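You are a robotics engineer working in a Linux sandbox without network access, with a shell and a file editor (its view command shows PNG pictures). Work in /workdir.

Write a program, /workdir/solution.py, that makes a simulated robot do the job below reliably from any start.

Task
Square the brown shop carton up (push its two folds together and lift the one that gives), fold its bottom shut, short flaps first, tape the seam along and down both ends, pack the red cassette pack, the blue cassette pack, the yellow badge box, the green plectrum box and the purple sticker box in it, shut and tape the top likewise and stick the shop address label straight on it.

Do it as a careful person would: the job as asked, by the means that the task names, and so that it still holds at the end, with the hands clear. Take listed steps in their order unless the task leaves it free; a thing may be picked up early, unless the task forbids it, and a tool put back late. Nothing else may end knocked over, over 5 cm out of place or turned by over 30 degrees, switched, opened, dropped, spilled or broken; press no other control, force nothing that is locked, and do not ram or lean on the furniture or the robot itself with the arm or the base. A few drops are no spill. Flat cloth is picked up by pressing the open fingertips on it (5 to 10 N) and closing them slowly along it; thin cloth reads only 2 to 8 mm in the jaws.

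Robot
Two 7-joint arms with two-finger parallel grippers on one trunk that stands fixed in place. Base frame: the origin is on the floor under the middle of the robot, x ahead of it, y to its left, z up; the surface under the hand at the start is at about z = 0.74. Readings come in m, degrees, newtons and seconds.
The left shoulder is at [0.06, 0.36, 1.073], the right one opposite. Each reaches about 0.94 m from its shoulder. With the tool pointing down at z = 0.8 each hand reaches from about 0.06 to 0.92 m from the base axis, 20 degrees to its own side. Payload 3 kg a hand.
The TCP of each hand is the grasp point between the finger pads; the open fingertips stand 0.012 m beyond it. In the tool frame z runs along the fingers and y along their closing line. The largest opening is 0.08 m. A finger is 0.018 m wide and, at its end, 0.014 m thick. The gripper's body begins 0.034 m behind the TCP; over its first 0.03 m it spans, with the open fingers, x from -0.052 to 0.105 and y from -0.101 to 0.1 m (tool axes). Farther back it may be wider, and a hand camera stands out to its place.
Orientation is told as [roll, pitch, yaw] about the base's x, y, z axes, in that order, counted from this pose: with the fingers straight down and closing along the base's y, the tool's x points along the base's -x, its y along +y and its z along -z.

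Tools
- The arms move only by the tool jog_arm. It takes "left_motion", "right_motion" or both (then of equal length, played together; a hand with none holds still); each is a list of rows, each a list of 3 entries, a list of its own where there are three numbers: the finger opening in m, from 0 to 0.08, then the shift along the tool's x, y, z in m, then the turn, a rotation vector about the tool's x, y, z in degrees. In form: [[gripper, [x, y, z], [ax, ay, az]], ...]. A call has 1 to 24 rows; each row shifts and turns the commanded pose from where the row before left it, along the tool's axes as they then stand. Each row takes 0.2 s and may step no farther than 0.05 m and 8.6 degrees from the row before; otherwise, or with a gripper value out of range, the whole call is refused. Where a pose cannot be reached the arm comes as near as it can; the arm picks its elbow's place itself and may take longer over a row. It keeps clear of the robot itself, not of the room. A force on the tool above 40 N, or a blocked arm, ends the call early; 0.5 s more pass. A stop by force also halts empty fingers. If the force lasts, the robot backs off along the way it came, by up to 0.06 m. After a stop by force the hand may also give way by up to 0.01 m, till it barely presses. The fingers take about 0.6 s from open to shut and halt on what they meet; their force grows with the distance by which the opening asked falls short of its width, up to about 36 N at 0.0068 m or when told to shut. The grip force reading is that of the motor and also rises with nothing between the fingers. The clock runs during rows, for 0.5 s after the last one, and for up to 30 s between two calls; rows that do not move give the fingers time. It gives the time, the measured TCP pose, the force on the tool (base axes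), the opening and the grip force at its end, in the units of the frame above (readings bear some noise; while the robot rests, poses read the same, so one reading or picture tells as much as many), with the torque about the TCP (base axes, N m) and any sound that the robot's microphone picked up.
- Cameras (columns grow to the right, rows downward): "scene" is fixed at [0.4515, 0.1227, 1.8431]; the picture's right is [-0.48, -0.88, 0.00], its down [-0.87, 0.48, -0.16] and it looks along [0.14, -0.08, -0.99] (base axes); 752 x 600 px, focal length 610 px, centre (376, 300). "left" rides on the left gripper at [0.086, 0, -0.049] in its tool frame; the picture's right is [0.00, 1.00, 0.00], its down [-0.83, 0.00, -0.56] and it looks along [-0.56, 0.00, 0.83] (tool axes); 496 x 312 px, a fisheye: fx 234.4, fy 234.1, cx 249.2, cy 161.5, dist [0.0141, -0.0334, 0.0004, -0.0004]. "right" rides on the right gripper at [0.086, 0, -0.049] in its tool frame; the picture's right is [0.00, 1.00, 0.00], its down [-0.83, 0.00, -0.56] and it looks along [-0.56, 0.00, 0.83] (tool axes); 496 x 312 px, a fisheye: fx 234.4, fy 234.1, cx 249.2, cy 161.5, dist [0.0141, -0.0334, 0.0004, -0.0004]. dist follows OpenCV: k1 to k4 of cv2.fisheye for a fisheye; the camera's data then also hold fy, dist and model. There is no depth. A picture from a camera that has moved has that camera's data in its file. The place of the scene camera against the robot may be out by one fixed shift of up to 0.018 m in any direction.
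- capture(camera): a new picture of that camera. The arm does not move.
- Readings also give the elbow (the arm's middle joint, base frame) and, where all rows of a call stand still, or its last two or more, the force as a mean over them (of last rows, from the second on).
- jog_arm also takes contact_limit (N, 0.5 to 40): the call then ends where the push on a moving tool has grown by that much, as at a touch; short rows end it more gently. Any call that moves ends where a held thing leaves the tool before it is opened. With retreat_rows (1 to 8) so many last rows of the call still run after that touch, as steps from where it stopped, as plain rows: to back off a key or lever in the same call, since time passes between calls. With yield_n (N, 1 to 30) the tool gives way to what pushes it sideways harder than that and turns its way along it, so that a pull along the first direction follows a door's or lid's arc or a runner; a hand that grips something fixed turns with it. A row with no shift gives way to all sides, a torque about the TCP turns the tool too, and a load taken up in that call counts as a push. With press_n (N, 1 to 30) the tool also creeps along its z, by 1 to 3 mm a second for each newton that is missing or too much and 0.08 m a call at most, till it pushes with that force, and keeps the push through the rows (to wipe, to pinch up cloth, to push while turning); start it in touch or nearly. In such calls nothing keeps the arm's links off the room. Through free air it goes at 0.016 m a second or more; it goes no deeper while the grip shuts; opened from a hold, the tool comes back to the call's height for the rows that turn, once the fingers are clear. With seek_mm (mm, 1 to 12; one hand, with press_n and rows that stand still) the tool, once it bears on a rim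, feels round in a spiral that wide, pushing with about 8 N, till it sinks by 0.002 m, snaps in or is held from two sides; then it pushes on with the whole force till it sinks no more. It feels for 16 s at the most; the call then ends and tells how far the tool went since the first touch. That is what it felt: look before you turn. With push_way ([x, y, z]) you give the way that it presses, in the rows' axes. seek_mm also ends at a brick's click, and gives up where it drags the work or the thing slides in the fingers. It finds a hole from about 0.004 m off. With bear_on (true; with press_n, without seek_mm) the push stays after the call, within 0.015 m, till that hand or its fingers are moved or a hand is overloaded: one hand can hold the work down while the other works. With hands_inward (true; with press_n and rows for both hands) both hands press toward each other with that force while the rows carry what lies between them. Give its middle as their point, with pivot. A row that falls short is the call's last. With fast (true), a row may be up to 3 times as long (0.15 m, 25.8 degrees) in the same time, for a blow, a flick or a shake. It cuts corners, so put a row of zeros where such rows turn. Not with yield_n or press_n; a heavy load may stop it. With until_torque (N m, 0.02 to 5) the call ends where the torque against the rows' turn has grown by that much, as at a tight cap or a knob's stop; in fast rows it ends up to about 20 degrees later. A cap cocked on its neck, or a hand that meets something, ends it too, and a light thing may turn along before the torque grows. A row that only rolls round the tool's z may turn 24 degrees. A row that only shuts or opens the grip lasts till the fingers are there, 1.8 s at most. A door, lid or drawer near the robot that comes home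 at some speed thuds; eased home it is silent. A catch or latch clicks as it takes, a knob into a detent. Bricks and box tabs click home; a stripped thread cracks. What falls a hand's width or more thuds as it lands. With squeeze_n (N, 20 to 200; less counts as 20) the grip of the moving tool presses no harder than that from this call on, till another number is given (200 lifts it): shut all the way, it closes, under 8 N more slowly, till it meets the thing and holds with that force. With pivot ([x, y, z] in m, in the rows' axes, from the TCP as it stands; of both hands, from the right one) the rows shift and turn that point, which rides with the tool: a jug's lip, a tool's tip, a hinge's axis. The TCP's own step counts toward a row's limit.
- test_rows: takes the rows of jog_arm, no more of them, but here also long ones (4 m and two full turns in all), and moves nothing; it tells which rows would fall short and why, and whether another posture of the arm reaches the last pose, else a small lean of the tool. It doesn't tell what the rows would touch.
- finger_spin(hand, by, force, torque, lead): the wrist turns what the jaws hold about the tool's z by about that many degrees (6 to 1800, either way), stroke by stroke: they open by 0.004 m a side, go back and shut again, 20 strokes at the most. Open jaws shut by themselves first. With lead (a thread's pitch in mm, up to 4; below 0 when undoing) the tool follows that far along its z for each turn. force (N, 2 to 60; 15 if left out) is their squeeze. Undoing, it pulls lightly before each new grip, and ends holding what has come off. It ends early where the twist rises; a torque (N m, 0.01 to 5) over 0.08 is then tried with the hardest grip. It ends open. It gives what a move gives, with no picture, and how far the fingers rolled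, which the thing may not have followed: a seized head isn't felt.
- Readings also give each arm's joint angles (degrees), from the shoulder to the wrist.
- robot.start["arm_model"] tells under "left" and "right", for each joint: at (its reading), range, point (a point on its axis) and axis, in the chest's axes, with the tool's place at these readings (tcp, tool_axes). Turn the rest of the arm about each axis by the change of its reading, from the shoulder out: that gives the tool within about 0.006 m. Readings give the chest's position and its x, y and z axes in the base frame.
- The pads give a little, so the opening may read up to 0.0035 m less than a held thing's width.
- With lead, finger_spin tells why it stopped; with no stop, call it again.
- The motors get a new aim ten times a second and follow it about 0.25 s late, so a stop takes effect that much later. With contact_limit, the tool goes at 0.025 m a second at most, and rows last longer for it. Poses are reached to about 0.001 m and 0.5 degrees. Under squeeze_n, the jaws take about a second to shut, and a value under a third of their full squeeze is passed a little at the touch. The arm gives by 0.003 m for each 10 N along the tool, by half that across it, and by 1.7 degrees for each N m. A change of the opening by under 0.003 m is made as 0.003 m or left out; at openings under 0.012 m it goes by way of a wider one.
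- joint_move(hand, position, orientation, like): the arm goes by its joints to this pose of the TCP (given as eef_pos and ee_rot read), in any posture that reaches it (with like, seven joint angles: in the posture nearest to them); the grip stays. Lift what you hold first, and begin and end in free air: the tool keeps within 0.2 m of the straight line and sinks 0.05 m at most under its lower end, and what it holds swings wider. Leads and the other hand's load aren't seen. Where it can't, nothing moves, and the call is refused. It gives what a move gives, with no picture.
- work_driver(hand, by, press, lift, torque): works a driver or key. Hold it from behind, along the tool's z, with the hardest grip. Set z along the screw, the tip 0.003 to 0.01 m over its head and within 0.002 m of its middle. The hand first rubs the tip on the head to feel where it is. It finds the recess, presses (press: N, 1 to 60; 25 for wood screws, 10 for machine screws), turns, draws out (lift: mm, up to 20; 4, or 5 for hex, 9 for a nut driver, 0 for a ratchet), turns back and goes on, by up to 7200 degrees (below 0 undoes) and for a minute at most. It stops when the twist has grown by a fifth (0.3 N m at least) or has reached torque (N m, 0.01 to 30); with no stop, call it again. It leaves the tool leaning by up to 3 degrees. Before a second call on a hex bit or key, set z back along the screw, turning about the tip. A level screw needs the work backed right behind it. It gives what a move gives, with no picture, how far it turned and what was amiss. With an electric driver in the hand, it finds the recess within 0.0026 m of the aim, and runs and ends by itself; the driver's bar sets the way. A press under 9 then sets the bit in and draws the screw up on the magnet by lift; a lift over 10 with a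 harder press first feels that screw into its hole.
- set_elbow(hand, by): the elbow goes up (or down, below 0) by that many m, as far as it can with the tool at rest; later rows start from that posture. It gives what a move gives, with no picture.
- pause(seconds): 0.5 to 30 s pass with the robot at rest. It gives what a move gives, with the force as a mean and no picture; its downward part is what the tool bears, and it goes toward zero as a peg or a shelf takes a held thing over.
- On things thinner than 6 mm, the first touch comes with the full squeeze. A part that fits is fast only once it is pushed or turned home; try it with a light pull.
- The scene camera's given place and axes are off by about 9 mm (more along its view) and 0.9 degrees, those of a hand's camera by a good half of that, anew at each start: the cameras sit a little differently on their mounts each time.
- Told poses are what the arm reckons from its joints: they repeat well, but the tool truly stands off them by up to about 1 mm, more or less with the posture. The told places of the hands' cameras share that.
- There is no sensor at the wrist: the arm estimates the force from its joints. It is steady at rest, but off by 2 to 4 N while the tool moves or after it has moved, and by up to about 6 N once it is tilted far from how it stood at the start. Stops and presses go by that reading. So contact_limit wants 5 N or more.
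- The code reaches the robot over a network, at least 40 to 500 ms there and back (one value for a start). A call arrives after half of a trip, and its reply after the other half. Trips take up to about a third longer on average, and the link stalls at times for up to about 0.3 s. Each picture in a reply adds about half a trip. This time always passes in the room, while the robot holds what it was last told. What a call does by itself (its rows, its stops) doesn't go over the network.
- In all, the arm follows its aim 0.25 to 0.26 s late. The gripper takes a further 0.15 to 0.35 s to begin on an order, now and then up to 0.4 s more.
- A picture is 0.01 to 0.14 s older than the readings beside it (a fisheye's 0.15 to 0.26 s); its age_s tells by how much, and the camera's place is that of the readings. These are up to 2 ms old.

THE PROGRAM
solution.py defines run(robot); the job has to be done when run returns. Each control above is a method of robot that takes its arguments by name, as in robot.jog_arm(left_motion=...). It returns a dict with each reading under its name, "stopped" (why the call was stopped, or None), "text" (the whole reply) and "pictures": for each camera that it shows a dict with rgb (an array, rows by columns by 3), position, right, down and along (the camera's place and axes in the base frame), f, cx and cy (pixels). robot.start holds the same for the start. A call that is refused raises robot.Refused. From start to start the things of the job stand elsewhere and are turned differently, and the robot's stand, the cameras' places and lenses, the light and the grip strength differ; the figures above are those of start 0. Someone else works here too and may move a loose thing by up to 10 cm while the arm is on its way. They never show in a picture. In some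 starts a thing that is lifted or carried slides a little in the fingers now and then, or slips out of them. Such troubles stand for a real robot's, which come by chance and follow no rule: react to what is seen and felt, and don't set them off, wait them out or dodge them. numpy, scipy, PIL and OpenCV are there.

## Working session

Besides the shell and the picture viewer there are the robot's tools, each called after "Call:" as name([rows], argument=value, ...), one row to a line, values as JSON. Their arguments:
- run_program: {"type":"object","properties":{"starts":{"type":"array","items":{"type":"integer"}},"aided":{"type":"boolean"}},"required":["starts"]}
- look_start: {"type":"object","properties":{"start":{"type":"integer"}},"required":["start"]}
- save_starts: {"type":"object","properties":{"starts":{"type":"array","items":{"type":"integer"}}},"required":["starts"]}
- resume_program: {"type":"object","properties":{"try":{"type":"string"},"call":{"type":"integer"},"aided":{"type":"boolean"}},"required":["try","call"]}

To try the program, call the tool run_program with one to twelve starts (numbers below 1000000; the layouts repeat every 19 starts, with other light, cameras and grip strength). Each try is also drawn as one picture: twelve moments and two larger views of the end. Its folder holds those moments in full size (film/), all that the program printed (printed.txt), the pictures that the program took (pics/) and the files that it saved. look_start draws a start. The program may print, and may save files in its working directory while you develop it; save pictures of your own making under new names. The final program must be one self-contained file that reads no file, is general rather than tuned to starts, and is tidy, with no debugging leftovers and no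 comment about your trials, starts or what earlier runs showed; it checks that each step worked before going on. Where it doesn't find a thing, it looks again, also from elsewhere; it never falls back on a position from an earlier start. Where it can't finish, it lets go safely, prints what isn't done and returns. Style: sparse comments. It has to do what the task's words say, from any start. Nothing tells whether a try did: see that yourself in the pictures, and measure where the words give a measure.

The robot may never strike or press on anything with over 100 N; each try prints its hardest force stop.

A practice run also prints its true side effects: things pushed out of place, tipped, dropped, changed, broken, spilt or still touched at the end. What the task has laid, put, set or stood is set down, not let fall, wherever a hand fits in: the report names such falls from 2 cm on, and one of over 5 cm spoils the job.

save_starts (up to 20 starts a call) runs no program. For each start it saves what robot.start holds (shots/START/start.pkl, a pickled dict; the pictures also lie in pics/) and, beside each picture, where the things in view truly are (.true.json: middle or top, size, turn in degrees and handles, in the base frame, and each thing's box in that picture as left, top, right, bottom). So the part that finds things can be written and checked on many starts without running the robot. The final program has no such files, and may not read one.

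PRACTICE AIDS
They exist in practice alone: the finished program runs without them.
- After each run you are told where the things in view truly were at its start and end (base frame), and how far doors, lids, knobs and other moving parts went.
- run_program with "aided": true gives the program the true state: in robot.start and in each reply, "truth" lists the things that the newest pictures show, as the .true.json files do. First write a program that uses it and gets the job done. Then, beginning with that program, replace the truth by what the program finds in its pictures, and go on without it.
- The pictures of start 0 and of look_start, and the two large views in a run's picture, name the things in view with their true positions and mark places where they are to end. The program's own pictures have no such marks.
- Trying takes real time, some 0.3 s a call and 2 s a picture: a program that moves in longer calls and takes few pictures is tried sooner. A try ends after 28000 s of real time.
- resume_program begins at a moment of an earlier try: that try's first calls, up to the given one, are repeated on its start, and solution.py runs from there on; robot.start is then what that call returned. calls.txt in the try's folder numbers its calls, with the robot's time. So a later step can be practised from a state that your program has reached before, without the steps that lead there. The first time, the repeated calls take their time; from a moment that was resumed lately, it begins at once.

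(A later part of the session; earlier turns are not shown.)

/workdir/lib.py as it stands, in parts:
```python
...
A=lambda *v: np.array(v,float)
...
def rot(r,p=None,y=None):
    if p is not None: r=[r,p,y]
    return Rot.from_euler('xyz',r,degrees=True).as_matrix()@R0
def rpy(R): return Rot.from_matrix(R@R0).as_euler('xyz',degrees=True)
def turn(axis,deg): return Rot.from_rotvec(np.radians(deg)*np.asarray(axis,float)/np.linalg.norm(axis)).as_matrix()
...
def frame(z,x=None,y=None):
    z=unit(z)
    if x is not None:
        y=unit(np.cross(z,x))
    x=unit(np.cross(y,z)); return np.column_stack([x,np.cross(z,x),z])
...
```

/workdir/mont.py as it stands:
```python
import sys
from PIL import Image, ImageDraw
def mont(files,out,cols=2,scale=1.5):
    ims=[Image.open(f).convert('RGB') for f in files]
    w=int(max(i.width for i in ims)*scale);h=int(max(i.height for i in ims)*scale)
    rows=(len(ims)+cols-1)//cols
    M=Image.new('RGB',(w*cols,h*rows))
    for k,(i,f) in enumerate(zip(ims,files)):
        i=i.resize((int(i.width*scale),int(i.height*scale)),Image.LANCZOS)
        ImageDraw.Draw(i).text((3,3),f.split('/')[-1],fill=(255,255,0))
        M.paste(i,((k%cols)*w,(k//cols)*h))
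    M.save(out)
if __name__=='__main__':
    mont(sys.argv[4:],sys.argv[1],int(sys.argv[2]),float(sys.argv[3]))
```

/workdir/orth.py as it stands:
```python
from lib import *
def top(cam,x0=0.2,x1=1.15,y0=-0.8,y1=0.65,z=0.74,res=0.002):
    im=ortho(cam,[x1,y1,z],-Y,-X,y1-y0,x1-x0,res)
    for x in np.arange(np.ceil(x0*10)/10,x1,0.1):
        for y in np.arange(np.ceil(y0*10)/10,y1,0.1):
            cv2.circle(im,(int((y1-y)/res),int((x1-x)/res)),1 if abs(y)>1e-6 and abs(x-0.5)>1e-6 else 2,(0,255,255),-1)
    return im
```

View /workdir/v/a.png

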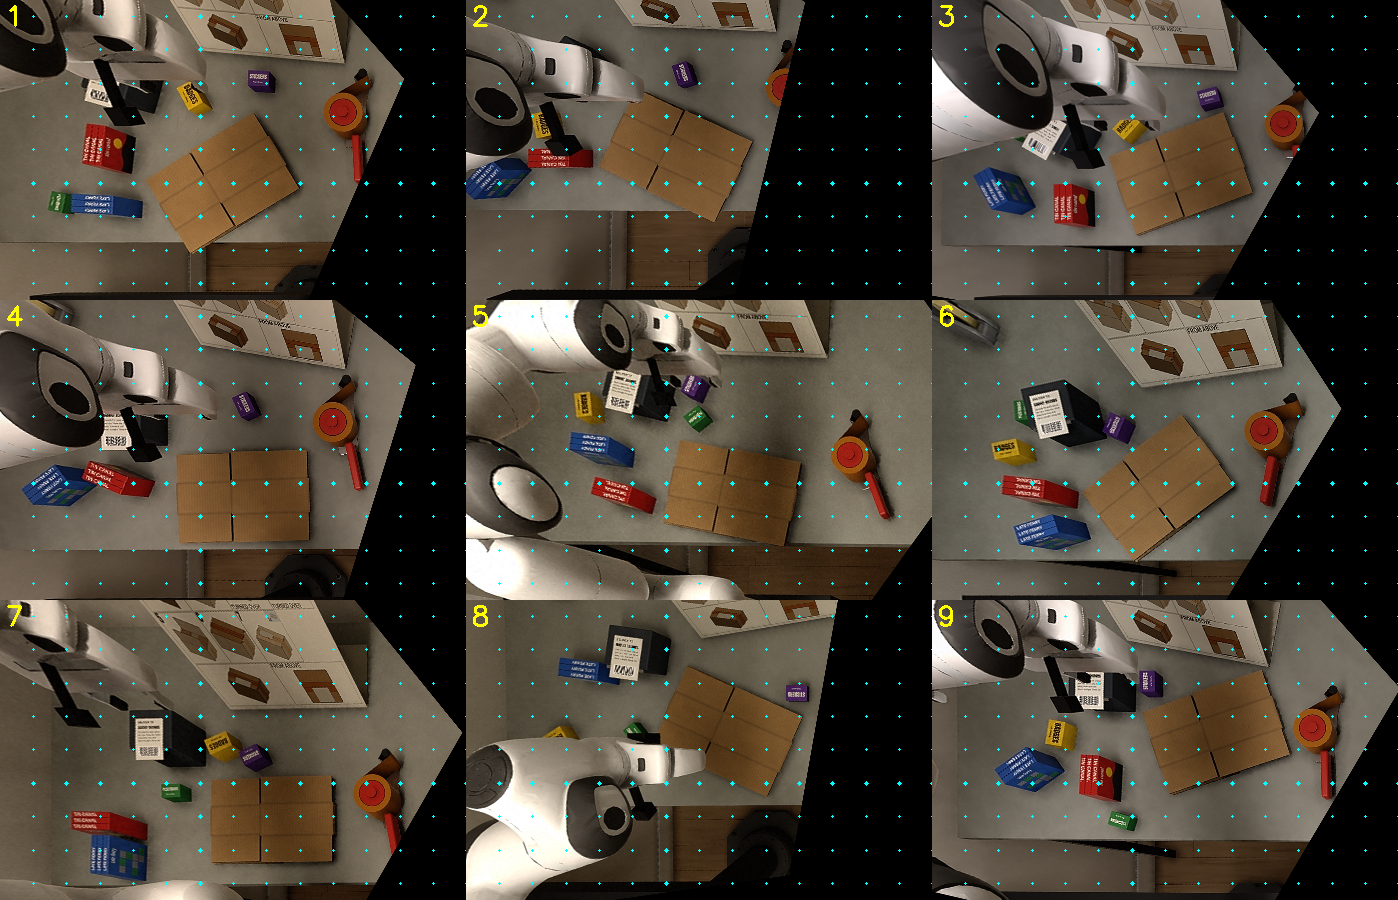

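View /workdir/v/b.png

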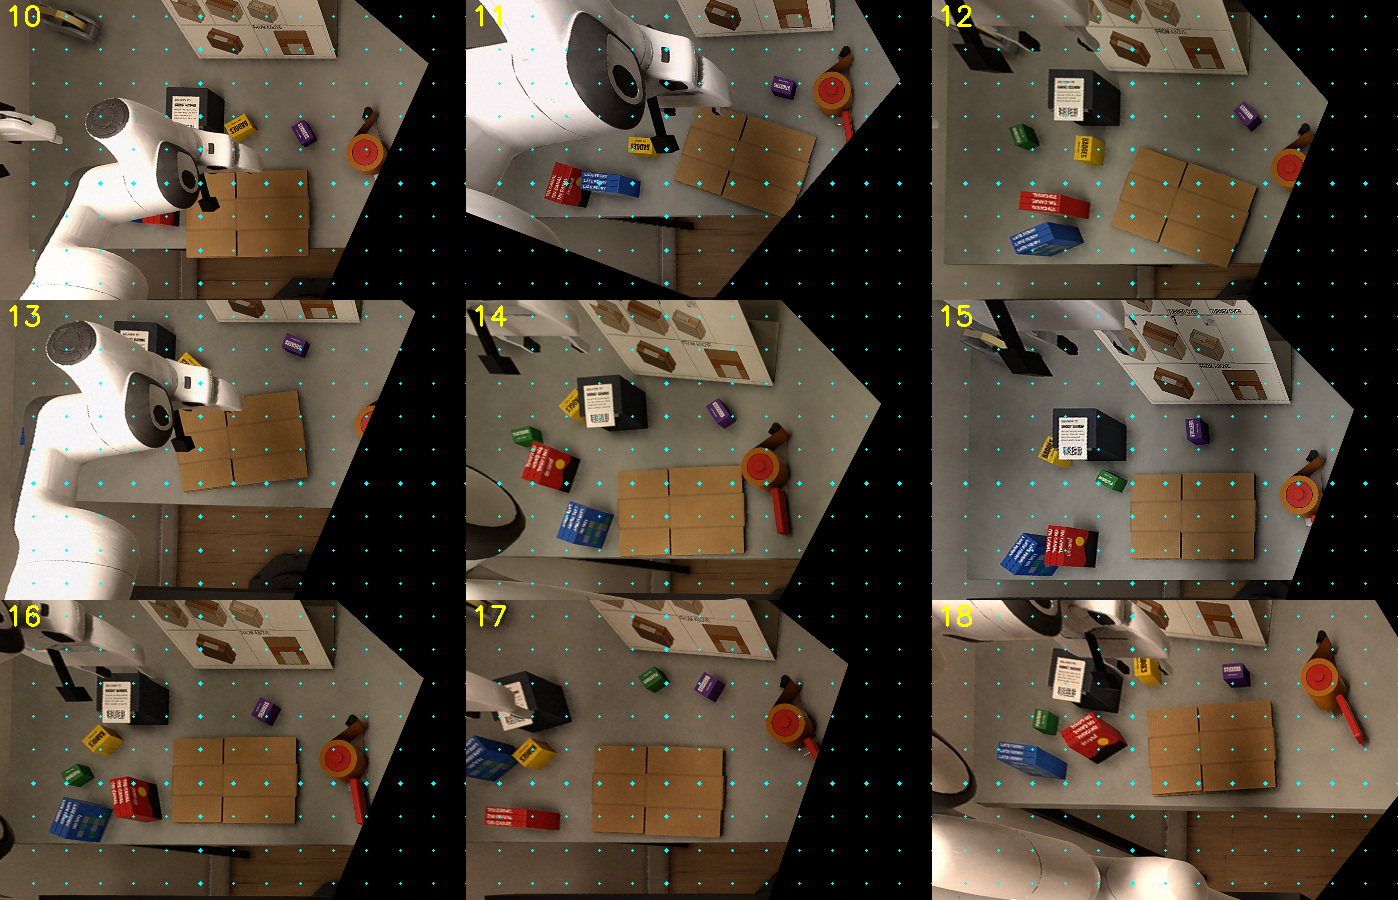

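```bash
cd /workdir; cat > bot.py <<'EOF'
from lib import *
HANDS=('left','right')
class Bot:
    def __init__(s,robot):
        s.robot=robot; s.T={}; s.take(robot.start); s.g={h:min(0.08,s.r[h+'_width']) for h in HANDS}
        s.n=0
    def take(s,r):
        if 'left_eef_pos' in r: s.r=r
        s.seen=set()
        for t in r.get('truth',[]):
            n=t['name'].replace('brown shop carton ','').replace('brown shop ',''); s.T[n]=t; s.seen.add(n)
        return r
    def p(s,h): return np.array(s.r[h+'_eef_pos'])
    def R(s,h): return rot(s.r[h+'_ee_rot'])
    def F(s,h): return np.array(s.r[h+'_force'])
    def cap(s,c): return s.take(s.robot.capture(camera=c))['pictures'][c]
    def jm(s,h,p,R,like=None):
        kw={} if like is None else {'like':[float(v) for v in like]}
        return s.take(s.robot.joint_move(hand=h,position=[float(v) for v in p],orientation=[float(v) for v in rpy(R)],**kw))
    def pause(s,t): return s.take(s.robot.pause(seconds=t))
    def go(s,left=None,right=None,step=0.03,deg=7,tail=0,**kw):
        """waypoints (p,R[,g]); both lists of equal length"""
        W={h:([w] if isinstance(w,tuple) else w) for h,w in (('left',left),('right',right)) if w is not None}
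        cur={h:(s.p(h),s.R(h)) for h in W}; path={h:[] for h in W}
        for k in range(len(next(iter(W.values())))):
            n=1; tg={}
            for h in W:
                w=W[h][k]; p=cur[h][0] if w[0] is None else np.asarray(w[0],float); R=cur[h][1] if w[1] is None else w[1]
                if len(w)>2: s.g[h]=w[2]
                rv=Rot.from_matrix(cur[h][1].T@R).as_rotvec(); tg[h]=(p,R,rv)
                n=max(n,int(np.ceil(np.linalg.norm(p-cur[h][0])/step-0.05)),int(np.ceil(np.degrees(np.linalg.norm(rv))/deg-0.05)))
            for h in W:
                p,R,rv=tg[h]
                for i in range(1,n+1):
                    path[h].append((cur[h][0]+(p-cur[h][0])*i/n,cur[h][1]@Rot.from_rotvec(rv*i/n).as_matrix(),s.g[h]))
                cur[h]=(p,R)
        for h in W: path[h]+=[path[h][-1]]*tail
        N=len(next(iter(path.values()))); m=int(np.ceil(N/np.ceil(N/24)))
        for i in range(0,N,m):
            args={}
            for h in W:
                p0,Rp=s.p(h),s.R(h); rows=[]
                for p,R,g in path[h][i:i+m]:
                    d=Rp.T@(p-p0); rv=np.degrees(Rot.from_matrix(Rp.T@R).as_rotvec())
                    d*=min(1,0.0495/(np.linalg.norm(d)+1e-9)); rv*=min(1,8.5/(np.linalg.norm(rv)+1e-9))
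                    rows.append([float(g),[float(v) for v in d],[float(v) for v in rv]])
                    p0=p0+Rp@d; Rp=Rp@Rot.from_rotvec(np.radians(rv)).as_matrix()
                args[h+'_motion']=rows
            r=s.take(s.robot.jog_arm(**args,**kw))
            if r['stopped']:
                print('   STOP',r['stopped']); return r
            for h in W:
                e=np.linalg.norm(s.p(h)-path[h][min(N,i+m)-1][0])
                if e>0.006: print('   short',h,round(e,4),[l for l in r['text'].split('\n') if 'short' in l])
        return r
    def extra(s):
        keys=('time','eef_pos','ee_rot','force','torque','width','joint angles','elbow','chest','joints allow')
        return [l for l in s.r['text'].split('\n') if not any(k in l.split(':')[0] for k in keys)]
    def log(s,tag='',hands=HANDS,parts=True):
        o=f"{s.r['time']:.1f} {tag}"
        for h in hands: o+=f" | {h[0].upper()} {np.round(s.p(h),3).tolist()} F{np.round(s.F(h),1).tolist()} w{s.r[h+'_width']:.3f}"
        if parts:
            ab=lambda n:''.join(w[0] for w in n.split()[:2]).upper()
            o+=' | '+' '.join(f"{ab(n)}{t['now']:.0f}" for n,t in sorted(s.T.items()) if 'now' in t and n in s.seen)
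            if 'inside' in s.seen: t=s.T['inside']; o+=f" in{t['top']} {t['yaw']}"
        print(o,*s.extra())
EOF
cat > solution.py <<'EOF'
import sys; sys.path.insert(0,'/workdir')
from bot import *
def run(robot):
    b=Bot(robot)
    t=b.T['carton']; c=A(*t['centre']); c[2]=0.74; a=np.radians(t['yaw']); u=A(np.cos(a),np.sin(a),0); v=np.cross(Z,u)
    RL=frame(-Z,x=-u); RR=frame(-Z*np.cos(0.2)-u*np.sin(0.2),x=-u)
    RR=frame(-Z,x=u)
    L=c-0.11*u; F=c+0.27*u
    b.go(left=(L-0.03*u+0.15*Z,RL,0.03),right=(F+0.03*u+0.15*Z,RR,0.03),step=0.045,deg=8)
    b.log('above')
    b.cap('left');b.cap('right');b.cap('scene')
    b.go(left=(L-0.022*u+0.02*Z,RL),right=(F+0.022*u+0.02*Z,RR))
    for h in HANDS:
        b.go(**{h:(b.p(h)-0.015*Z,None)},contact_limit=6,step=0.003); b.log('touch',[h],False)
        b.take(robot.jog_arm(**{h+'_motion':[[0.03,[0,0,0.002],[0,0,0]]]})); b.log('push2',[h],False)
        b.take(robot.jog_arm(**{h+'_motion':[[0.03,[0,0,0.002],[0,0,0]]]})); b.log('push2',[h],False)
        b.take(robot.jog_arm(**{h+'_motion':[[0.03,[0,0,0.0],[0,0,0]]]})); b.log('still',[h],False)
        b.take(robot.jog_arm(**{h+'_motion':[[0.03,[0,0,0.0],[0,0,0]]]})); b.log('still',[h],False)
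    b.go(left=(L-0.022*u+0.013*Z,RL),right=(F+0.022*u+0.013*Z,RR))
    for d in [0.016,0.013,0.011,0.009,0.007]:
        b.go(left=(L-d*u+0.013*Z,RL),right=(F+d*u+0.013*Z,RR),tail=2); b.log(f'd{d}')
    b.cap('right')
    for th in [3,6,10,15,20,30,40,50]:
        t=np.radians(th)
        b.go(right=(c+u*(0.11+0.16*np.cos(t)+0.005)+Z*(0.013+0.16*np.sin(t)-0.004),RR),step=0.005,tail=2); b.log(f'th{th}')
    b.cap('right');b.cap('scene')
EOF
```

```text
(no output)
```

Call:
run_program(starts=[4], aided=true)

```text
start 4: the program ran to its end; ended at 39 s after 32 calls; force stops 1, the hardest at 41 N; side effects: none; picture: runs/005_start4/film.png
truly, at the start (base frame, m): brown shop carton middle [0.47, -0.081, 0.742], turned -88.0 degrees; red cassette pack middle [0.516, 0.155, 0.775], turned -113.0 degrees; brown shop carton inside top [0.428, -0.083, 0.823], turned -88.0 degrees; blue cassette pack middle [0.498, 0.314, 0.775], turned 127.0 degrees; yellow badge box middle [0.755, -0.036, 0.757], turned -106.0 degrees; green plectrum box middle [0.762, 0.224, 0.753], turned 164.0 degrees; purple sticker box middle [0.728, -0.178, 0.755], turned -155.0 degrees; shop address label middle [0.645, 0.118, 0.815], turned -90.0 degrees; brown shop carton back top flap middle [0.563, -0.239, 0.751], turned to 0.0 degrees (shut 90.0, open 0.0); brown shop carton right top flap middle [0.56, -0.269, 0.745], turned to -0.0 degrees (shut 90.0, open 0.0); brown shop carton back wall middle [0.474, -0.241, 0.751], turned to 178.0 degrees (shut 90.0, open 0.0); label feeder middle [0.671, 0.118, 0.777], turned -90.0 degrees; brown shop carton right wall middle [0.475, -0.272, 0.745], turned to 2.0 degrees (shut 90.0, open 0.0); brown shop carton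 front top flap middle [0.559, -0.079, 0.742], turned to 0.0 degrees (shut 90.0, open 0.0); brown shop carton left top flap middle [0.554, -0.049, 0.748], turned to 0.0 degrees (shut 90.0, open 0.0); red tape gun middle [0.636, -0.452, 0.769], turned 12.0 degrees
truly, at the end (base frame, m): brown shop carton middle [0.47, -0.07, 0.742], turned -88.0 degrees; red cassette pack middle [0.517, 0.155, 0.775], turned -112.0 degrees; brown shop carton inside top [0.428, -0.071, 0.824], turned -88.0 degrees; blue cassette pack middle [0.498, 0.314, 0.775], turned 127.0 degrees; yellow badge box middle [0.755, -0.036, 0.757], turned -106.0 degrees; green plectrum box middle [0.762, 0.224, 0.753], turned 164.0 degrees; purple sticker box middle [0.728, -0.178, 0.755], turned -155.0 degrees; shop address label middle [0.645, 0.118, 0.815], turned -90.0 degrees; brown shop carton left wall middle [0.469, -0.04, 0.748], turned to 2.0 degrees (shut 90.0, open 0.0); brown shop carton left top flap middle [0.554, -0.037, 0.748], turned to 0.2 degrees (shut 90.0, open 0.0); brown shop carton left bottom flap middle [0.384, -0.043, 0.748], turned to 0.2 degrees (shut 90.0, open 0.0); brown shop carton right wall middle [0.477, -0.26, 0.745], turned to 2.0 degrees (shut 90.0, open 0.0); brown shop carton back wall middle [0.475, -0.23, 0.751], turned to 178.0 degrees (shut 90.0, open 0.0); brown shop carton front top flap middle [0.559, -0.067, 0.742], turned to -0.0 degrees (shut 90.0, open 0.0); brown shop carton front bottom flap middle [0.381, -0.073, 0.742], turned to 0.0 degrees (shut 90.0, open 0.0); brown shop carton right bottom flap middle [0.392, -0.263, 0.745], turned to 0.0 degrees (shut 90.0, open 0.0)
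truly, parts that move: brown shop carton back top flap turns from 90 (shut) to 0 (open) degrees: 0 at the start, 0 to 0 on the way, 0 at the end; brown shop carton right top flap turns from 90 (shut) to 0 (open) degrees: -0 at the start, -0 to -0 on the way, 0 at the end; brown shop carton back wall turns from 90 (shut) to 0 (open) degrees: 178 at the start, 177.9 to 178 on the way, 178 at the end; brown shop carton right wall turns from 90 (shut) to 0 (open) degrees: 2 at the start, 2 to 2.1 on the way, 2 at the end; brown shop carton front top flap turns from 90 (shut) to 0 (open) degrees: 0 at the start, 0 to 0.1 on the way, -0 at the end; brown shop carton left top flap turns from 90 (shut) to 0 (open) degrees: 0 at the start, 0 to 0.2 on the way, 0.2 at the end; brown shop carton left wall turns from 90 (shut) to 0 (open) degrees: 2 at the start, 2 to 2.1 on the way, 2 at the end; brown shop carton left bottom flap turns from 90 (shut) to 0 (open) degrees: 0 at the start, 0 to 0.2 on the way, 0.2 at the end
R [0.481, -0.369, 0.752] F[0.5, -6.3, 7.7] w0.030 | BT0 BW178 LB0 LT0 LW2 RB-0 RT-0 RW2 in[0.428, -0.083, 0.823] -88.0
20.5 d0.013 | L [0.466, 0.042, 0.753] F[0.7, 0.4, -0.5] w0.030 | R [0.48, -0.364, 0.753] F[0.3, -7.6, 8.1] w0.030 | BT0 BW178 LB0 LT0 LW2 RB-0 RT-0 RW2 in[0.428, -0.083, 0.823] -88.0
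21.7 d0.011 | L [0.466, 0.04, 0.753] F[1.9, 1.3, -0.5] w0.030 | R [0.48, -0.361, 0.753] F[-0.5, -4.1, 4.5] w0.030 | BT0 BW178 LB0 LT0 LW2 RB-0 RT-0 RW2 in[0.428, -0.083, 0.823] -88.0
23.0 d0.009 | L [0.466, 0.038, 0.752] F[1.1, 2.1, -0.1] w0.030 | R [0.48, -0.36, 0.752] F[-0.8, -4.3, 4.7] w0.030 | BT0 BW178 LB0 LT0 LW2 RB-0 RT-0 RW2 in[0.428, -0.082, 0.823] -88.0
24.2 d0.007 | L [0.467, 0.039, 0.753] F[0.7, 7.4, -0.9] w0.030 | R [0.48, -0.359, 0.752] F[0.3, -6.1, 1.6] w0.030 | BB0 BW178 LB0 LT0 LW2 RB-0 RT-0 RW2 in[0.428, -0.082, 0.824] -88.0
25.9 th3 | L [0.467, 0.041, 0.752] F[-0.3, 12.3, -0.6] w0.030 | R [0.479, -0.356, 0.756] F[1.4, -10.7, 1.3] w0.030 | BB0 BW178 FT0 LB0 LT0 LW2 RB-0 RT-0 RW2
27.3 th6 | L [0.467, 0.041, 0.752] F[0.0, 12.6, -0.4] w0.030 | R [0.479, -0.356, 0.766] F[0.6, -10.3, 0.4] w0.030 | BB0 BW178 FT0 LB0 LT0 LW2 RB-0 RT-0 RW2
28.9 th10 | L [0.467, 0.042, 0.752] F[0.1, 15.2, 0.7] w0.030 | R [0.48, -0.354, 0.777] F[0.5, -15.0, 1.2] w0.030 | BB0 BW178 FT0 LB0 LT0 LW2 RB-0 RT-0 RW2
30.6 th15 | L [0.467, 0.044, 0.752] F[-0.5, 18.5, 1.6] w0.030 | R [0.479, -0.352, 0.791] F[-0.1, -15.9, 1.0] w0.030 | BB0 BW178 FT0 LB0 LT0 LW2 RB-0 RT-0 RW2
32.3 th20 | L [0.467, 0.045, 0.752] F[-0.2, 22.5, 2.4] w0.030 | R [0.48, -0.349, 0.804] F[0.9, -23.2, 1.5] w0.030 | BW178 FB0 FT0 LB0 LT0 LW2 RB-0 RT-0 RW2
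34.5 th30 | L [0.468, 0.05, 0.752] F[0.3, 34.1, 4.2] w0.030 | R [0.479, -0.339, 0.832] F[2.0, -38.3, 6.7] w0.030 | BW178 FB0 FT0 LB0 LT0 LW2 RB-0 RT-0 RW2
   STOP stopped in row 2 (right hand): the force on the tool passed its limit at 41 N (the readings are from after the stop); the commanded pose is now the measured one
35.4 th40 | L [0.468, 0.05, 0.753] F[2.0, 0.6, -1.3] w0.030 | R [0.479, -0.338, 0.832] F[-0.6, 1.1, -0.7] w0.030 | BW178 FB0 FT-0 LB0 LT0 LW2 RB0 RT0 RW2 stops so far: 1, the hardest at 41 N stopped in row 2 (right hand): the force on the tool passed its limit at 41 N (the readings are from after the stop); the commanded pose is now the measured one
38.8 th50 | L [0.468, 0.05, 0.753] F[1.7, 0.3, -1.2] w0.030 | R [0.478, -0.299, 0.872] F[-1.3, 0.7, -1.1] w0.030 | BW178 FB0 FT-0 LB0 LT0 LW2 RB0 RT0 RW2 stops so far: 1, the hardest at 41 N
```

```bash
cd /workdir; cat > last.sh <<'EOF'
d=$(ls -d runs/* | tail -1); echo $d $(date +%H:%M); cut -c1-${1:-260} $d/printed.txt | tail -${2:-70}
EOF
chmod +x last.sh; ./last.sh
```

```text
runs/005_start4 18:47
3.8 above | L [0.464, 0.059, 0.89] F[0.4, 1.2, -0.3] w0.030 | R [0.48, -0.38, 0.89] F[-0.6, -1.5, 0.0] w0.030 | BT0 BW178 LB0 LT0 LW2 RB-0 RT-0 RW2 in[0.428, -0.083, 0.823] -88.0
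   STOP stopped in row 5 (left hand): the force on the tool changed by as much as was asked; the commanded pose now lies on the row's line, as far along as the tool got
8.5 touch | L [0.466, 0.05, 0.752] F[-0.2, -0.4, -0.7] w0.030 stopped in row 5 (left hand): the force on the tool changed by as much as was asked; the commanded pose now lies on the row's line, as far along as the tool got
9.3 push2 | L [0.466, 0.05, 0.752] F[-1.6, -0.8, 4.2] w0.030
10.2 push2 | L [0.466, 0.05, 0.752] F[-1.4, -0.7, 8.3] w0.030
11.0 still | L [0.466, 0.05, 0.752] F[-1.4, -0.7, 8.1] w0.030
11.9 still | L [0.466, 0.05, 0.752] F[-1.6, -0.7, 8.2] w0.030
   STOP stopped in row 5 (right hand): the force on the tool changed by as much as was asked; the commanded pose now lies on the row's line, as far along as the tool got
13.5 touch | R [0.48, -0.374, 0.753] F[-1.9, -0.2, 1.1] w0.030 stopped in row 5 (right hand): the force on the tool changed by as much as was asked; the commanded pose now lies on the row's line, as far along as the tool got
14.4 push2 | R [0.48, -0.374, 0.753] F[-3.1, 0.1, 6.3] w0.030
15.4 push2 | R [0.48, -0.374, 0.753] F[-4.9, 0.2, 11.9] w0.030
16.2 still | R [0.48, -0.374, 0.753] F[-4.8, 0.3, 11.7] w0.030
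17.1 still | R [0.48, -0.374, 0.753] F[-4.9, 0.3, 11.7] w0.030
19.2 d0.016 | L [0.465, 0.045, 0.753] F[-0.5, 1.5, 0.7] w0.030 | R [0.481, -0.369, 0.752] F[0.5, -6.3, 7.7] w0.030 | BT0 BW178 LB0 LT0 LW2 RB-0 RT-0 RW2 in[0.428, -0.083, 0.823] -88.0
20.5 d0.013 | L [0.466, 0.042, 0.753] F[0.7, 0.4, -0.5] w0.030 | R [0.48, -0.364, 0.753] F[0.3, -7.6, 8.1] w0.030 | BT0 BW178 LB0 LT0 LW2 RB-0 RT-0 RW2 in[0.428, -0.083, 0.823] -88.0
21.7 d0.011 | L [0.466, 0.04, 0.753] F[1.9, 1.3, -0.5] w0.030 | R [0.48, -0.361, 0.753] F[-0.5, -4.1, 4.5] w0.030 | BT0 BW178 LB0 LT0 LW2 RB-0 RT-0 RW2 in[0.428, -0.083, 0.823] -88.0
23.0 d0.009 | L [0.466, 0.038, 0.752] F[1.1, 2.1, -0.1] w0.030 | R [0.48, -0.36, 0.752] F[-0.8, -4.3, 4.7] w0.030 | BT0 BW178 LB0 LT0 LW2 RB-0 RT-0 RW2 in[0.428, -0.082, 0.823] -88.0
24.2 d0.007 | L [0.467, 0.039, 0.753] F[0.7, 7.4, -0.9] w0.030 | R [0.48, -0.359, 0.752] F[0.3, -6.1, 1.6] w0.030 | BB0 BW178 LB0 LT0 LW2 RB-0 RT-0 RW2 in[0.428, -0.082, 0.824] -88.0
25.9 th3 | L [0.467, 0.041, 0.752] F[-0.3, 12.3, -0.6] w0.030 | R [0.479, -0.356, 0.756] F[1.4, -10.7, 1.3] w0.030 | BB0 BW178 FT0 LB0 LT0 LW2 RB-0 RT-0 RW2
27.3 th6 | L [0.467, 0.041, 0.752] F[0.0, 12.6, -0.4] w0.030 | R [0.479, -0.356, 0.766] F[0.6, -10.3, 0.4] w0.030 | BB0 BW178 FT0 LB0 LT0 LW2 RB-0 RT-0 RW2
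28.9 th10 | L [0.467, 0.042, 0.752] F[0.1, 15.2, 0.7] w0.030 | R [0.48, -0.354, 0.777] F[0.5, -15.0, 1.2] w0.030 | BB0 BW178 FT0 LB0 LT0 LW2 RB-0 RT-0 RW2
30.6 th15 | L [0.467, 0.044, 0.752] F[-0.5, 18.5, 1.6] w0.030 | R [0.479, -0.352, 0.791] F[-0.1, -15.9, 1.0] w0.030 | BB0 BW178 FT0 LB0 LT0 LW2 RB-0 RT-0 RW2
32.3 th20 | L [0.467, 0.045, 0.752] F[-0.2, 22.5, 2.4] w0.030 | R [0.48, -0.349, 0.804] F[0.9, -23.2, 1.5] w0.030 | BW178 FB0 FT0 LB0 LT0 LW2 RB-0 RT-0 RW2
34.5 th30 | L [0.468, 0.05, 0.752] F[0.3, 34.1, 4.2] w0.030 | R [0.479, -0.339, 0.832] F[2.0, -38.3, 6.7] w0.030 | BW178 FB0 FT0 LB0 LT0 LW2 RB-0 RT-0 RW2
   STOP stopped in row 2 (right hand): the force on the tool passed its limit at 41 N (the readings are from after the stop); the commanded pose is now the measured one
35.4 th40 | L [0.468, 0.05, 0.753] F[2.0, 0.6, -1.3] w0.030 | R [0.479, -0.338, 0.832] F[-0.6, 1.1, -0.7] w0.030 | BW178 FB0 FT-0 LB0 LT0 LW2 RB0 RT0 RW2 stops so far: 1, the hardest at 41 N stopped in row 2 (right hand): the force on the tool passed its limit
38.8 th50 | L [0.468, 0.05, 0.753] F[1.7, 0.3, -1.2] w0.030 | R [0.478, -0.299, 0.872] F[-1.3, 0.7, -1.1] w0.030 | BW178 FB0 FT-0 LB0 LT0 LW2 RB0 RT0 RW2 stops so far: 1, the hardest at 41 N
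```

```bash
cd /workdir; ls runs/005_start4/film runs/005_start4/pics | grep png | tr '\n' ' '; python3 mont.py v/a.png 3 0.75 $(ls runs/005_start4/film/*.png | sed -n '7,12p') $(ls runs/005_start4/pics/*.png | sed -n '4,5p;7p')
```

```text
00_0s.png 01_4s.png 02_10s.png 03_10s.png 04_15s.png 05_20s.png 06_26s.png 07_32s.png 08_39s.png 09_39s.png 10_39s.png 11_39s.png 000_left.png 000_right.png 000_scene.png 002_left.png 003_right.png 004_scene.png 025_right.png 037_right.png 038_scene.png 
```

View /workdir/v/a.png

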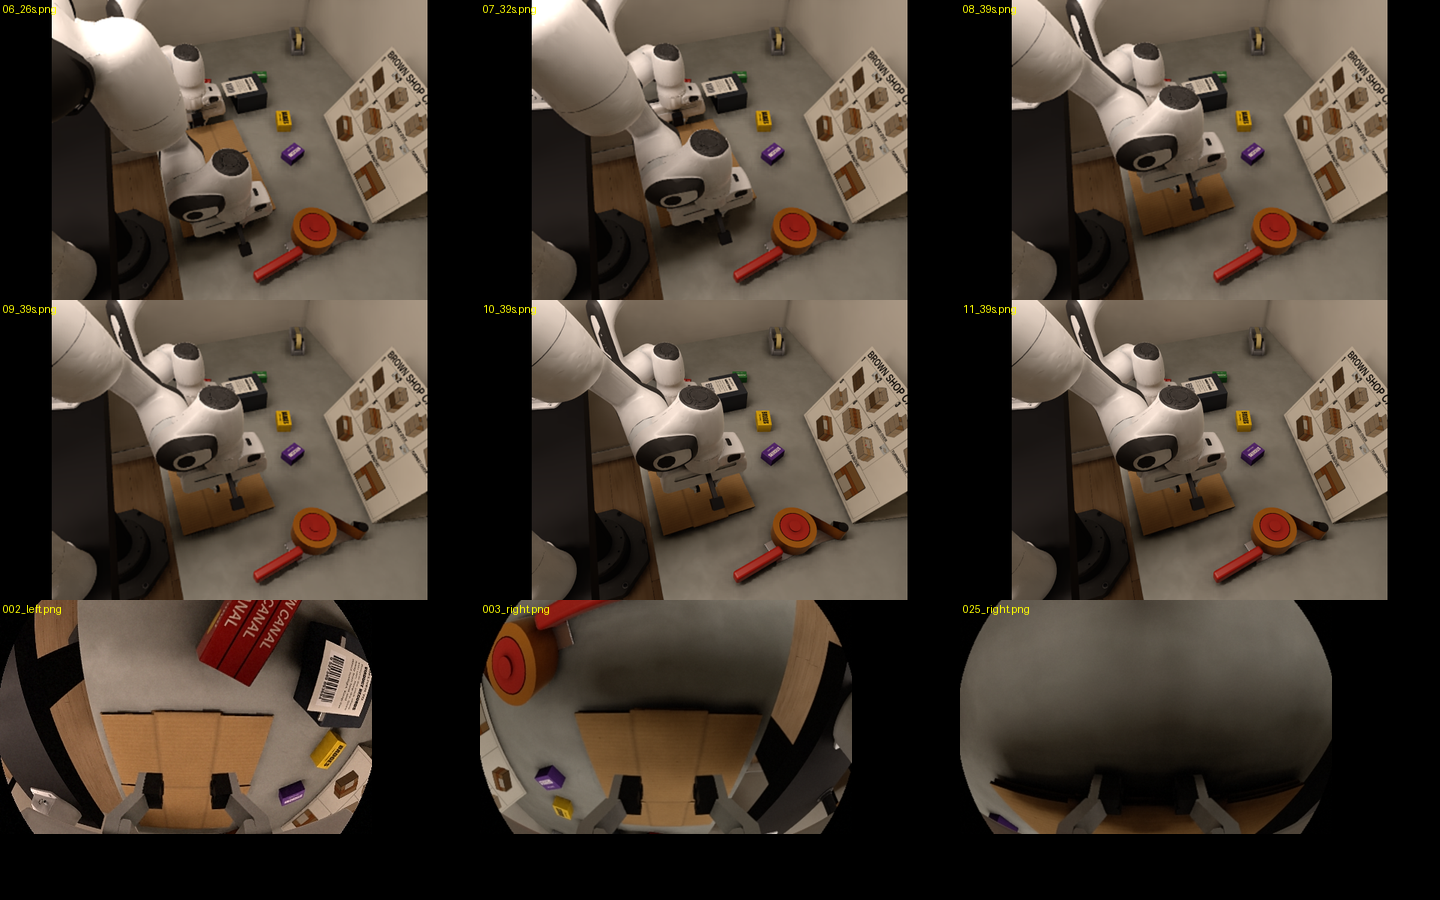

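```bash
cd /workdir; python3 - <<'EOF'
s=open('bot.py').read()
s=s.replace("        s.n=0\n","        s.cmd={h:(s.p(h),s.R(h)) for h in HANDS}\n")
s=s.replace("return s.take(s.robot.joint_move(hand=h,position=[float(v) for v in p],orientation=[float(v) for v in rpy(R)],**kw))",
"r=s.take(s.robot.joint_move(hand=h,position=[float(v) for v in p],orientation=[float(v) for v in rpy(R)],**kw))\n        s.cmd[h]=(s.p(h),s.R(h)) if r['stopped'] else (np.array(p,float),R); return r")
s=s.replace("cur={h:(s.p(h),s.R(h)) for h in W}","cur={h:s.cmd[h] for h in W}")
s=s.replace("p0,Rp=s.p(h),s.R(h); rows=[]","p0,Rp=s.cmd[h]; rows=[]")
s=s.replace("args[h+'_motion']=rows","args[h+'_motion']=rows; s.cmd[h]=(p0,Rp)")
s=s.replace("print('   STOP',r['stopped']); return r","say('   STOP',r['stopped'][:110])\n                for h in W: s.cmd[h]=(s.p(h),s.R(h))\n                return r")
s=s.replace("if e>0.006: print('   short',h,round(e,4),[l for l in r['text'].split('\\n') if 'short' in l])",
"if e>0.004+0.0005*np.linalg.norm(s.F(h)) or 'press_n' in kw or 'yield_n' in kw:\n                    say('   off',h,round(e,4),[l for l in r['text'].split('\\n') if 'short' in l]); s.cmd[h]=(s.p(h),s.R(h))")
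s=s.replace("print(o,*s.extra())","say(o,*s.extra())")
s=s.replace("'chest','joints allow')","'chest','joints allow','stops so far','stopped in')")
s=s.replace("class Bot:","def say(*a):\n    with open('log.txt','a') as f: print(*a,file=f)\nclass Bot:")
s=s.replace("o+=f\" | {h[0].upper()} {np.round(s.p(h),3).tolist()} F{np.round(s.F(h),1).tolist()} w{s.r[h+'_width']:.3f}\"","o+=f\" |{h[0].upper()} \"+','.join(f'{v*1000:.0f}' for v in s.p(h))+' F'+','.join(f'{v:.0f}' for v in s.F(h))+f\" w{s.r[h+'_width']*1000:.0f}\"")
open('bot.py','w').write(s)
EOF
cat > last.sh <<'EOF'
d=$(ls -d runs/* | tail -1); echo $d $(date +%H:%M); cut -c1-${2:-240} $d/log.txt | tail -${1:-70}
EOF
cat > solution.py <<'EOF'
import sys; sys.path.insert(0,'/workdir')
from bot import *
def run(robot):
    b=Bot(robot)
    def fr():
        t=b.T['carton']; c=A(*t['centre']); c[2]=0.74; a=np.radians(t['yaw']); u=A(np.cos(a),np.sin(a),0); return c,u,np.cross(Z,u)
    c,u,v=fr()
    L=c-0.11*u; F=c+0.27*u
    for tl,tr in [(0,0),(15,15),(0,15),(15,0)]:
        RL=turn(v,-tl)@frame(-Z,x=u); RR=turn(v,tr)@frame(-Z,x=-u)
        say(tl,tr,RL[:,2].round(2),RR[:,2].round(2))
        tipL=-(RL[:,2]*0.012+RL[:,0]*0.009); tipR=-(RR[:,2]*0.012+RR[:,0]*0.009)
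        dl=0.018*np.sin(np.radians(tl))+0.0015; dr=0.018*np.sin(np.radians(tr))+0.0015
        if tl==0==tr:
            b.go(left=(L-0.03*u+0.15*Z,RL,0.03),right=(F+0.03*u+0.15*Z,RR,0.03),step=0.045,deg=8)
        b.go(left=(L-0.012*u+tipL+dl*Z,RL),right=(F+0.012*u+tipR+dr*Z,RR))
        b.cap('scene')
        for d in [0.002,-0.002,-0.005,-0.008,-0.011]:
            r=b.go(left=(L-d*u+tipL+dl*Z,RL),right=(F+d*u+tipR+dr*Z,RR),tail=2,step=0.002); b.log(f'd{d}')
            say('      ',[b.T[k]['now'] for k in ('left wall','back wall','right wall') if k in b.seen],b.T['back wall']['centre'])
            if r['stopped'] or b.F('left')[1]>26: break
        if b.T['back wall']['now']<176: break
        b.go(left=(L-0.012*u+tipL+0.008*Z,RL),right=(F+0.012*u+tipR+0.008*Z,RR))
    b.cap('right');b.cap('scene')
EOF
```

```text
(no output)
```

Call:
run_program(starts=[4], aided=true)

```text
start 4: the program ran to its end; ended at 46 s after 35 calls; force stops 0; side effects: shop carton left is still touched; picture: runs/006_start4/film.png
truly, at the start (base frame, m): brown shop carton middle [0.47, -0.081, 0.742], turned -88.0 degrees; red cassette pack middle [0.516, 0.155, 0.775], turned -113.0 degrees; brown shop carton inside top [0.428, -0.083, 0.823], turned -88.0 degrees; blue cassette pack middle [0.498, 0.314, 0.775], turned 127.0 degrees; yellow badge box middle [0.755, -0.036, 0.757], turned -106.0 degrees; green plectrum box middle [0.762, 0.224, 0.753], turned 164.0 degrees; purple sticker box middle [0.728, -0.178, 0.755], turned -155.0 degrees; shop address label middle [0.645, 0.118, 0.815], turned -90.0 degrees; brown shop carton back top flap middle [0.563, -0.239, 0.751], turned to 0.0 degrees (shut 90.0, open 0.0); brown shop carton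 right top flap middle [0.56, -0.269, 0.745], turned to -0.0 degrees (shut 90.0, open 0.0); brown shop carton back wall middle [0.474, -0.241, 0.751], turned to 178.0 degrees (shut 90.0, open 0.0); label feeder middle [0.671, 0.118, 0.777], turned -90.0 degrees; brown shop carton right wall middle [0.475, -0.272, 0.745], turned to 2.0 degrees (shut 90.0, open 0.0); brown shop carton front top flap middle [0.559, -0.079, 0.742], turned to 0.0 degrees (shut 90.0, open 0.0); brown shop carton left top flap middle [0.554, -0.049, 0.748], turned to 0.0 degrees (shut 90.0, open 0.0); red tape gun middle [0.636, -0.452, 0.769], turned 12.0 degrees
truly, at the end (base frame, m): brown shop carton middle [0.462, -0.06, 0.742], turned -91.0 degrees; red cassette pack middle [0.52, 0.162, 0.775], turned -115.0 degrees; brown shop carton inside top [0.419, -0.06, 0.823], turned -91.0 degrees; blue cassette pack middle [0.498, 0.314, 0.775], turned 127.0 degrees; yellow badge box middle [0.755, -0.036, 0.757], turned -106.0 degrees; green plectrum box middle [0.762, 0.224, 0.753], turned 164.0 degrees; purple sticker box middle [0.728, -0.178, 0.755], turned -155.0 degrees; shop address label middle [0.645, 0.118, 0.815], turned -90.0 degrees; brown shop carton left wall middle [0.462, -0.03, 0.748], turned to 2.0 degrees (shut 90.0, open 0.0); brown shop carton left top flap middle [0.547, -0.031, 0.748], turned to 0.0 degrees (shut 90.0, open 0.0); brown shop carton left bottom flap middle [0.377, -0.029, 0.748], turned to 0.0 degrees (shut 90.0, open 0.0); brown shop carton front top flap middle [0.55, -0.061, 0.742], turned to 0.0 degrees (shut 90.0, open 0.0); brown shop carton front bottom flap middle [0.373, -0.059, 0.742], turned to 0.0 degrees (shut 90.0, open 0.0); brown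 shop carton back wall middle [0.46, -0.22, 0.751], turned to 178.0 degrees (shut 90.0, open 0.0); brown shop carton right bottom flap middle [0.375, -0.249, 0.745], turned to -0.0 degrees (shut 90.0, open 0.0); brown shop carton back top flap middle [0.549, -0.221, 0.751], turned to 0.0 degrees (shut 90.0, open 0.0)
truly, parts that move: brown shop carton back top flap turns from 90 (shut) to 0 (open) degrees: 0 at the start, 0 to 0 on the way, 0 at the end; brown shop carton right top flap turns from 90 (shut) to 0 (open) degrees: -0 at the start, -0 to -0 on the way, -0 at the end; brown shop carton back wall turns from 90 (shut) to 0 (open) degrees: 178 at the start, 177.9 to 178 on the way, 178 at the end; brown shop carton right wall turns from 90 (shut) to 0 (open) degrees: 2 at the start, 2 to 2 on the way, 2 at the end; brown shop carton front top flap turns from 90 (shut) to 0 (open) degrees: 0 at the start, 0 to 0 on the way, 0 at the end; brown shop carton left top flap turns from 90 (shut) to 0 (open) degrees: 0 at the start, 0 to 0 on the way, 0 at the end; brown shop carton left wall turns from 90 (shut) to 0 (open) degrees: 2 at the start, 2 to 2.2 on the way, 2 at the end; brown shop carton left bottom flap turns from 90 (shut) to 0 (open) degrees: 0 at the start, 0 to 0 on the way, 0 at the end
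```

```bash
cd /workdir; ./last.sh
```

```text
runs/006_start4 20:52
0 0 [ 0.  0. -1.] [ 0.  0. -1.]
7.7 d0.002 |L 466,40,753 F1,0,1 w30 |R 480,-362,754 F-2,-0,1 w30 | BT0 BW178 FB0 FT0 LB0 LT0 LW2 RB-0 in[0.428, -0.083, 0.823] -88.0
       [2.0, 178.0] [0.474, -0.241, 0.751]
9.1 d-0.002 |L 466,38,754 F-0,5,1 w30 |R 480,-360,754 F-1,-4,0 w30 | BB0 BT0 BW178 FB0 LB0 LT0 LW2 RB-0 in[0.428, -0.083, 0.823] -88.0
       [2.0, 178.0] [0.476, -0.241, 0.751]
10.7 d-0.005 |L 466,38,754 F-1,14,3 w30 |R 480,-359,754 F-1,-11,0 w30 | BB0 BT0 BW178 FB0 LB0 LT0 LW2 RB-0 in[0.429, -0.082, 0.824] -88.0
       [2.0, 178.0] [0.476, -0.241, 0.751]
12.2 d-0.008 |L 466,38,754 F-2,22,5 w30 |R 480,-359,754 F-1,-19,1 w30 | BB0 BT0 BW178 FB0 LB0 LT0 LW2 RB-0 in[0.429, -0.082, 0.823] -88.0
       [2.0, 178.0] [0.476, -0.241, 0.751]
13.6 d-0.011 |L 467,38,754 F-3,29,7 w30 |R 480,-359,754 F-1,-29,2 w30 | BB0 BT0 BW178 FB0 LB0 LT0 LW2 RB-0 in[0.429, -0.082, 0.823] -88.0
       [2.2, 177.9] [0.476, -0.241, 0.752]
15 15 [ 0.01 -0.26 -0.97] [-0.01  0.26 -0.97]
18.0 d0.002 |L 465,43,755 F0,1,1 w30 |R 480,-365,756 F0,-0,-1 w30 | BB0 BT0 BW178 FB0 FT-0 LB0 LT0 LW2 in[0.428, -0.083, 0.824] -88.0
       [2.0, 178.0] [0.476, -0.241, 0.751]
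19.5 d-0.002 |L 466,40,756 F1,5,2 w30 |R 480,-363,756 F0,-4,-0 w30 | BB0 BT0 BW178 FB0 FT-0 LB0 LT0 LW2 in[0.429, -0.082, 0.823] -88.0
       [2.0, 178.0] [0.476, -0.241, 0.751]
20.9 d-0.005 |L 467,38,757 F0,6,4 w30 |R 480,-361,757 F-0,-6,1 w30 | BB0 BT0 BW178 FB0 FT0 LB0 LT0 LW2 in[0.429, -0.081, 0.823] -88.0
       [2.0, 178.0] [0.476, -0.239, 0.751]
22.4 d-0.008 |L 467,37,758 F-1,9,6 w30 |R 480,-360,756 F1,-11,0 w30 | BB0 BT0 BW178 FB0 FT0 LB0 LT0 LW2 in[0.429, -0.08, 0.823] -88.0
       [2.0, 178.0] [0.476, -0.238, 0.751]
23.9 d-0.011 |L 468,34,759 F-0,12,8 w30 |R 480,-358,757 F1,-15,0 w30 | BB0 BT0 BW178 FB0 FT0 LB0 LT0 LW2 in[0.429, -0.078, 0.823] -88.0
       [2.0, 178.0] [0.476, -0.237, 0.751]
0 15 [ 0.  0. -1.] [-0.01  0.26 -0.97]
28.3 d0.002 |L 468,42,759 F2,6,14 w30 |R 479,-366,756 F-0,1,-0 w30 | BB0 BT0 BW178 FB0 FT0 LB0 LT0 LW2 in[0.424, -0.068, 0.823] -91.0
       [2.0, 178.0] [0.464, -0.228, 0.751]
29.7 d-0.002 |L 468,37,759 F2,7,14 w30 |R 480,-362,756 F-2,1,1 w30 | BB0 BT0 BW178 FB0 FT0 LB0 LT0 LW2 in[0.424, -0.073, 0.823] -91.0
       [2.0, 178.0] [0.464, -0.233, 0.751]
31.2 d-0.005 |L 468,35,759 F2,7,14 w30 |R 480,-358,756 F-1,1,-0 w30 | BB0 BT0 BW178 FB0 FT0 LB0 LT0 LW2 in[0.424, -0.075, 0.823] -91.0
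       [2.0, 178.0] [0.465, -0.235, 0.751]
32.6 d-0.008 |L 468,34,760 F1,12,16 w30 |R 480,-358,756 F-1,-5,-1 w30 | BB0 BT0 BW178 FB0 FT0 LB0 LT0 LW2 in[0.425, -0.076, 0.823] -90.0
       [2.0, 178.0] [0.465, -0.236, 0.751]
34.1 d-0.011 |L 468,31,759 F-0,13,15 w30 |R 480,-358,756 F-1,-12,1 w30 | BB0 BT0 BW178 FB0 FT0 LB0 LT0 LW2 in[0.427, -0.077, 0.823] -89.0
       [2.0, 178.0] [0.471, -0.236, 0.751]
15 0 [ 0.01 -0.26 -0.97] [ 0.  0. -1.]
38.5 d0.002 |L 465,43,756 F1,3,-3 w30 |R 480,-364,754 F-0,0,-2 w30 | BT0 BW178 FB0 FT0 LB0 LT0 LW2 RB-0 in[0.424, -0.079, 0.823] -89.0
       [2.0, 178.0] [0.468, -0.239, 0.751]
40.0 d-0.002 |L 465,40,757 F2,6,-2 w30 |R 480,-360,754 F-0,-3,-0 w30 | BT0 BW178 FB0 FT0 LB0 LT0 LW2 RB-0 in[0.424, -0.082, 0.823] -89.0
       [2.0, 178.0] [0.469, -0.241, 0.751]
41.4 d-0.005 |L 466,38,757 F1,7,1 w30 |R 480,-358,754 F0,-8,0 w30 | BT0 BW178 FB0 FT0 LB0 LT0 LW2 RB-0 in[0.425, -0.081, 0.823] -88.0
       [2.0, 178.0] [0.471, -0.24, 0.751]
42.8 d-0.008 |L 467,36,758 F-0,10,4 w30 |R 479,-357,754 F0,-12,-1 w30 | BT0 BW178 FB0 FT0 LB0 LT0 LW2 RB-0 in[0.425, -0.079, 0.823] -89.0
       [2.0, 178.0] [0.471, -0.238, 0.751]
44.3 d-0.011 |L 467,35,759 F-0,12,7 w30 |R 480,-355,754 F-0,-16,-0 w30 | BT0 BW178 FB0 FT0 LB0 LT0 LW2 RB-0 in[0.425, -0.078, 0.823] -88.0
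       [2.0, 178.0] [0.472, -0.236, 0.751]
```

```bash
cd /workdir
cat > solution.py <<'EOF'
import sys; sys.path.insert(0,'/workdir')
from bot import *
def run(robot):
    b=Bot(robot)
    b.go(left=(A(0.48,0.3,1.0),rot(0,10,0)),right=(A(0.5,-0.2,1.0),rot(0,20,0)),step=0.045);b.cap('left');b.cap('right')
    t=b.T['inside']; a=np.radians(t['yaw']); u=A(np.cos(a),np.sin(a),0); v=np.cross(Z,u); c=A(*t['top'])+0.042*v; c[2]=0.74
    L=c-0.11*u; F=c+0.27*u
    def th():
        return [b.T[k]['now'] if k!='back wall' else round(180-b.T[k]['now'],1) for k in ('left wall','back wall','right wall') if k in b.seen]
    for i,(tl,tr) in enumerate([(0,0),(3,3),(-3,-3),(3,-3),(-3,3),(7,7),(0,0)]):
        RL=turn(v,-tl)@frame(-Z,x=-u); RR=turn(v,tr)@frame(-Z,x=u)
        tipL=-(RL[:,2]*0.012-RL[:,0]*0.009); tipR=-(RR[:,2]*0.012-RR[:,0]*0.009)
        dl=0.018*np.sin(np.radians(max(0,tl)))+0.001; dr=0.018*np.sin(np.radians(max(0,tr)))+0.002
        if i==0:
            b.go(left=(L-0.02*u+0.1*Z,RL,0.03),right=(F+0.02*u+0.1*Z,RR,0.03),step=0.045,deg=8)
        b.go(left=(L-0.006*u+tipL+dl*Z,RL),right=(F+0.006*u+tipR+dr*Z,RR))
        if i==0: b.cap('scene');b.cap('left');b.cap('right')
        b.go(left=(L+0.003*u+tipL+dl*Z,RL),right=(F-0.003*u+tipR+dr*Z,RR),step=0.003)
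        o=''
        for d in [0.003,0.005,0.007,0.009,0.011,0.013]:
            r=b.go(left=(L+d*u+tipL+dl*Z,RL),right=(F-d*u+tipR+(dr+0.004)*Z,RR),tail=2,step=0.002)
            f=(b.F('right')-b.F('left'))@u/2; o+=f' {f:.0f}N {th()}'
            if r['stopped'] or f>31: break
        say(tl,tr,o)
        b.go(left=(L+0.003*u+tipL+dl*Z,RL),right=(F-0.003*u+tipR+(dr+0.004)*Z,RR),step=0.003)
        b.go(right=(F-0.003*u+tipR+(dr-0.001)*Z,RR),step=0.003)
        b.go(left=(L-0.006*u+tipL+dl*Z,RL),right=(F+0.006*u+tipR+dr*Z,RR)); say('   after',th())
EOF
```

```text
(no output)
```

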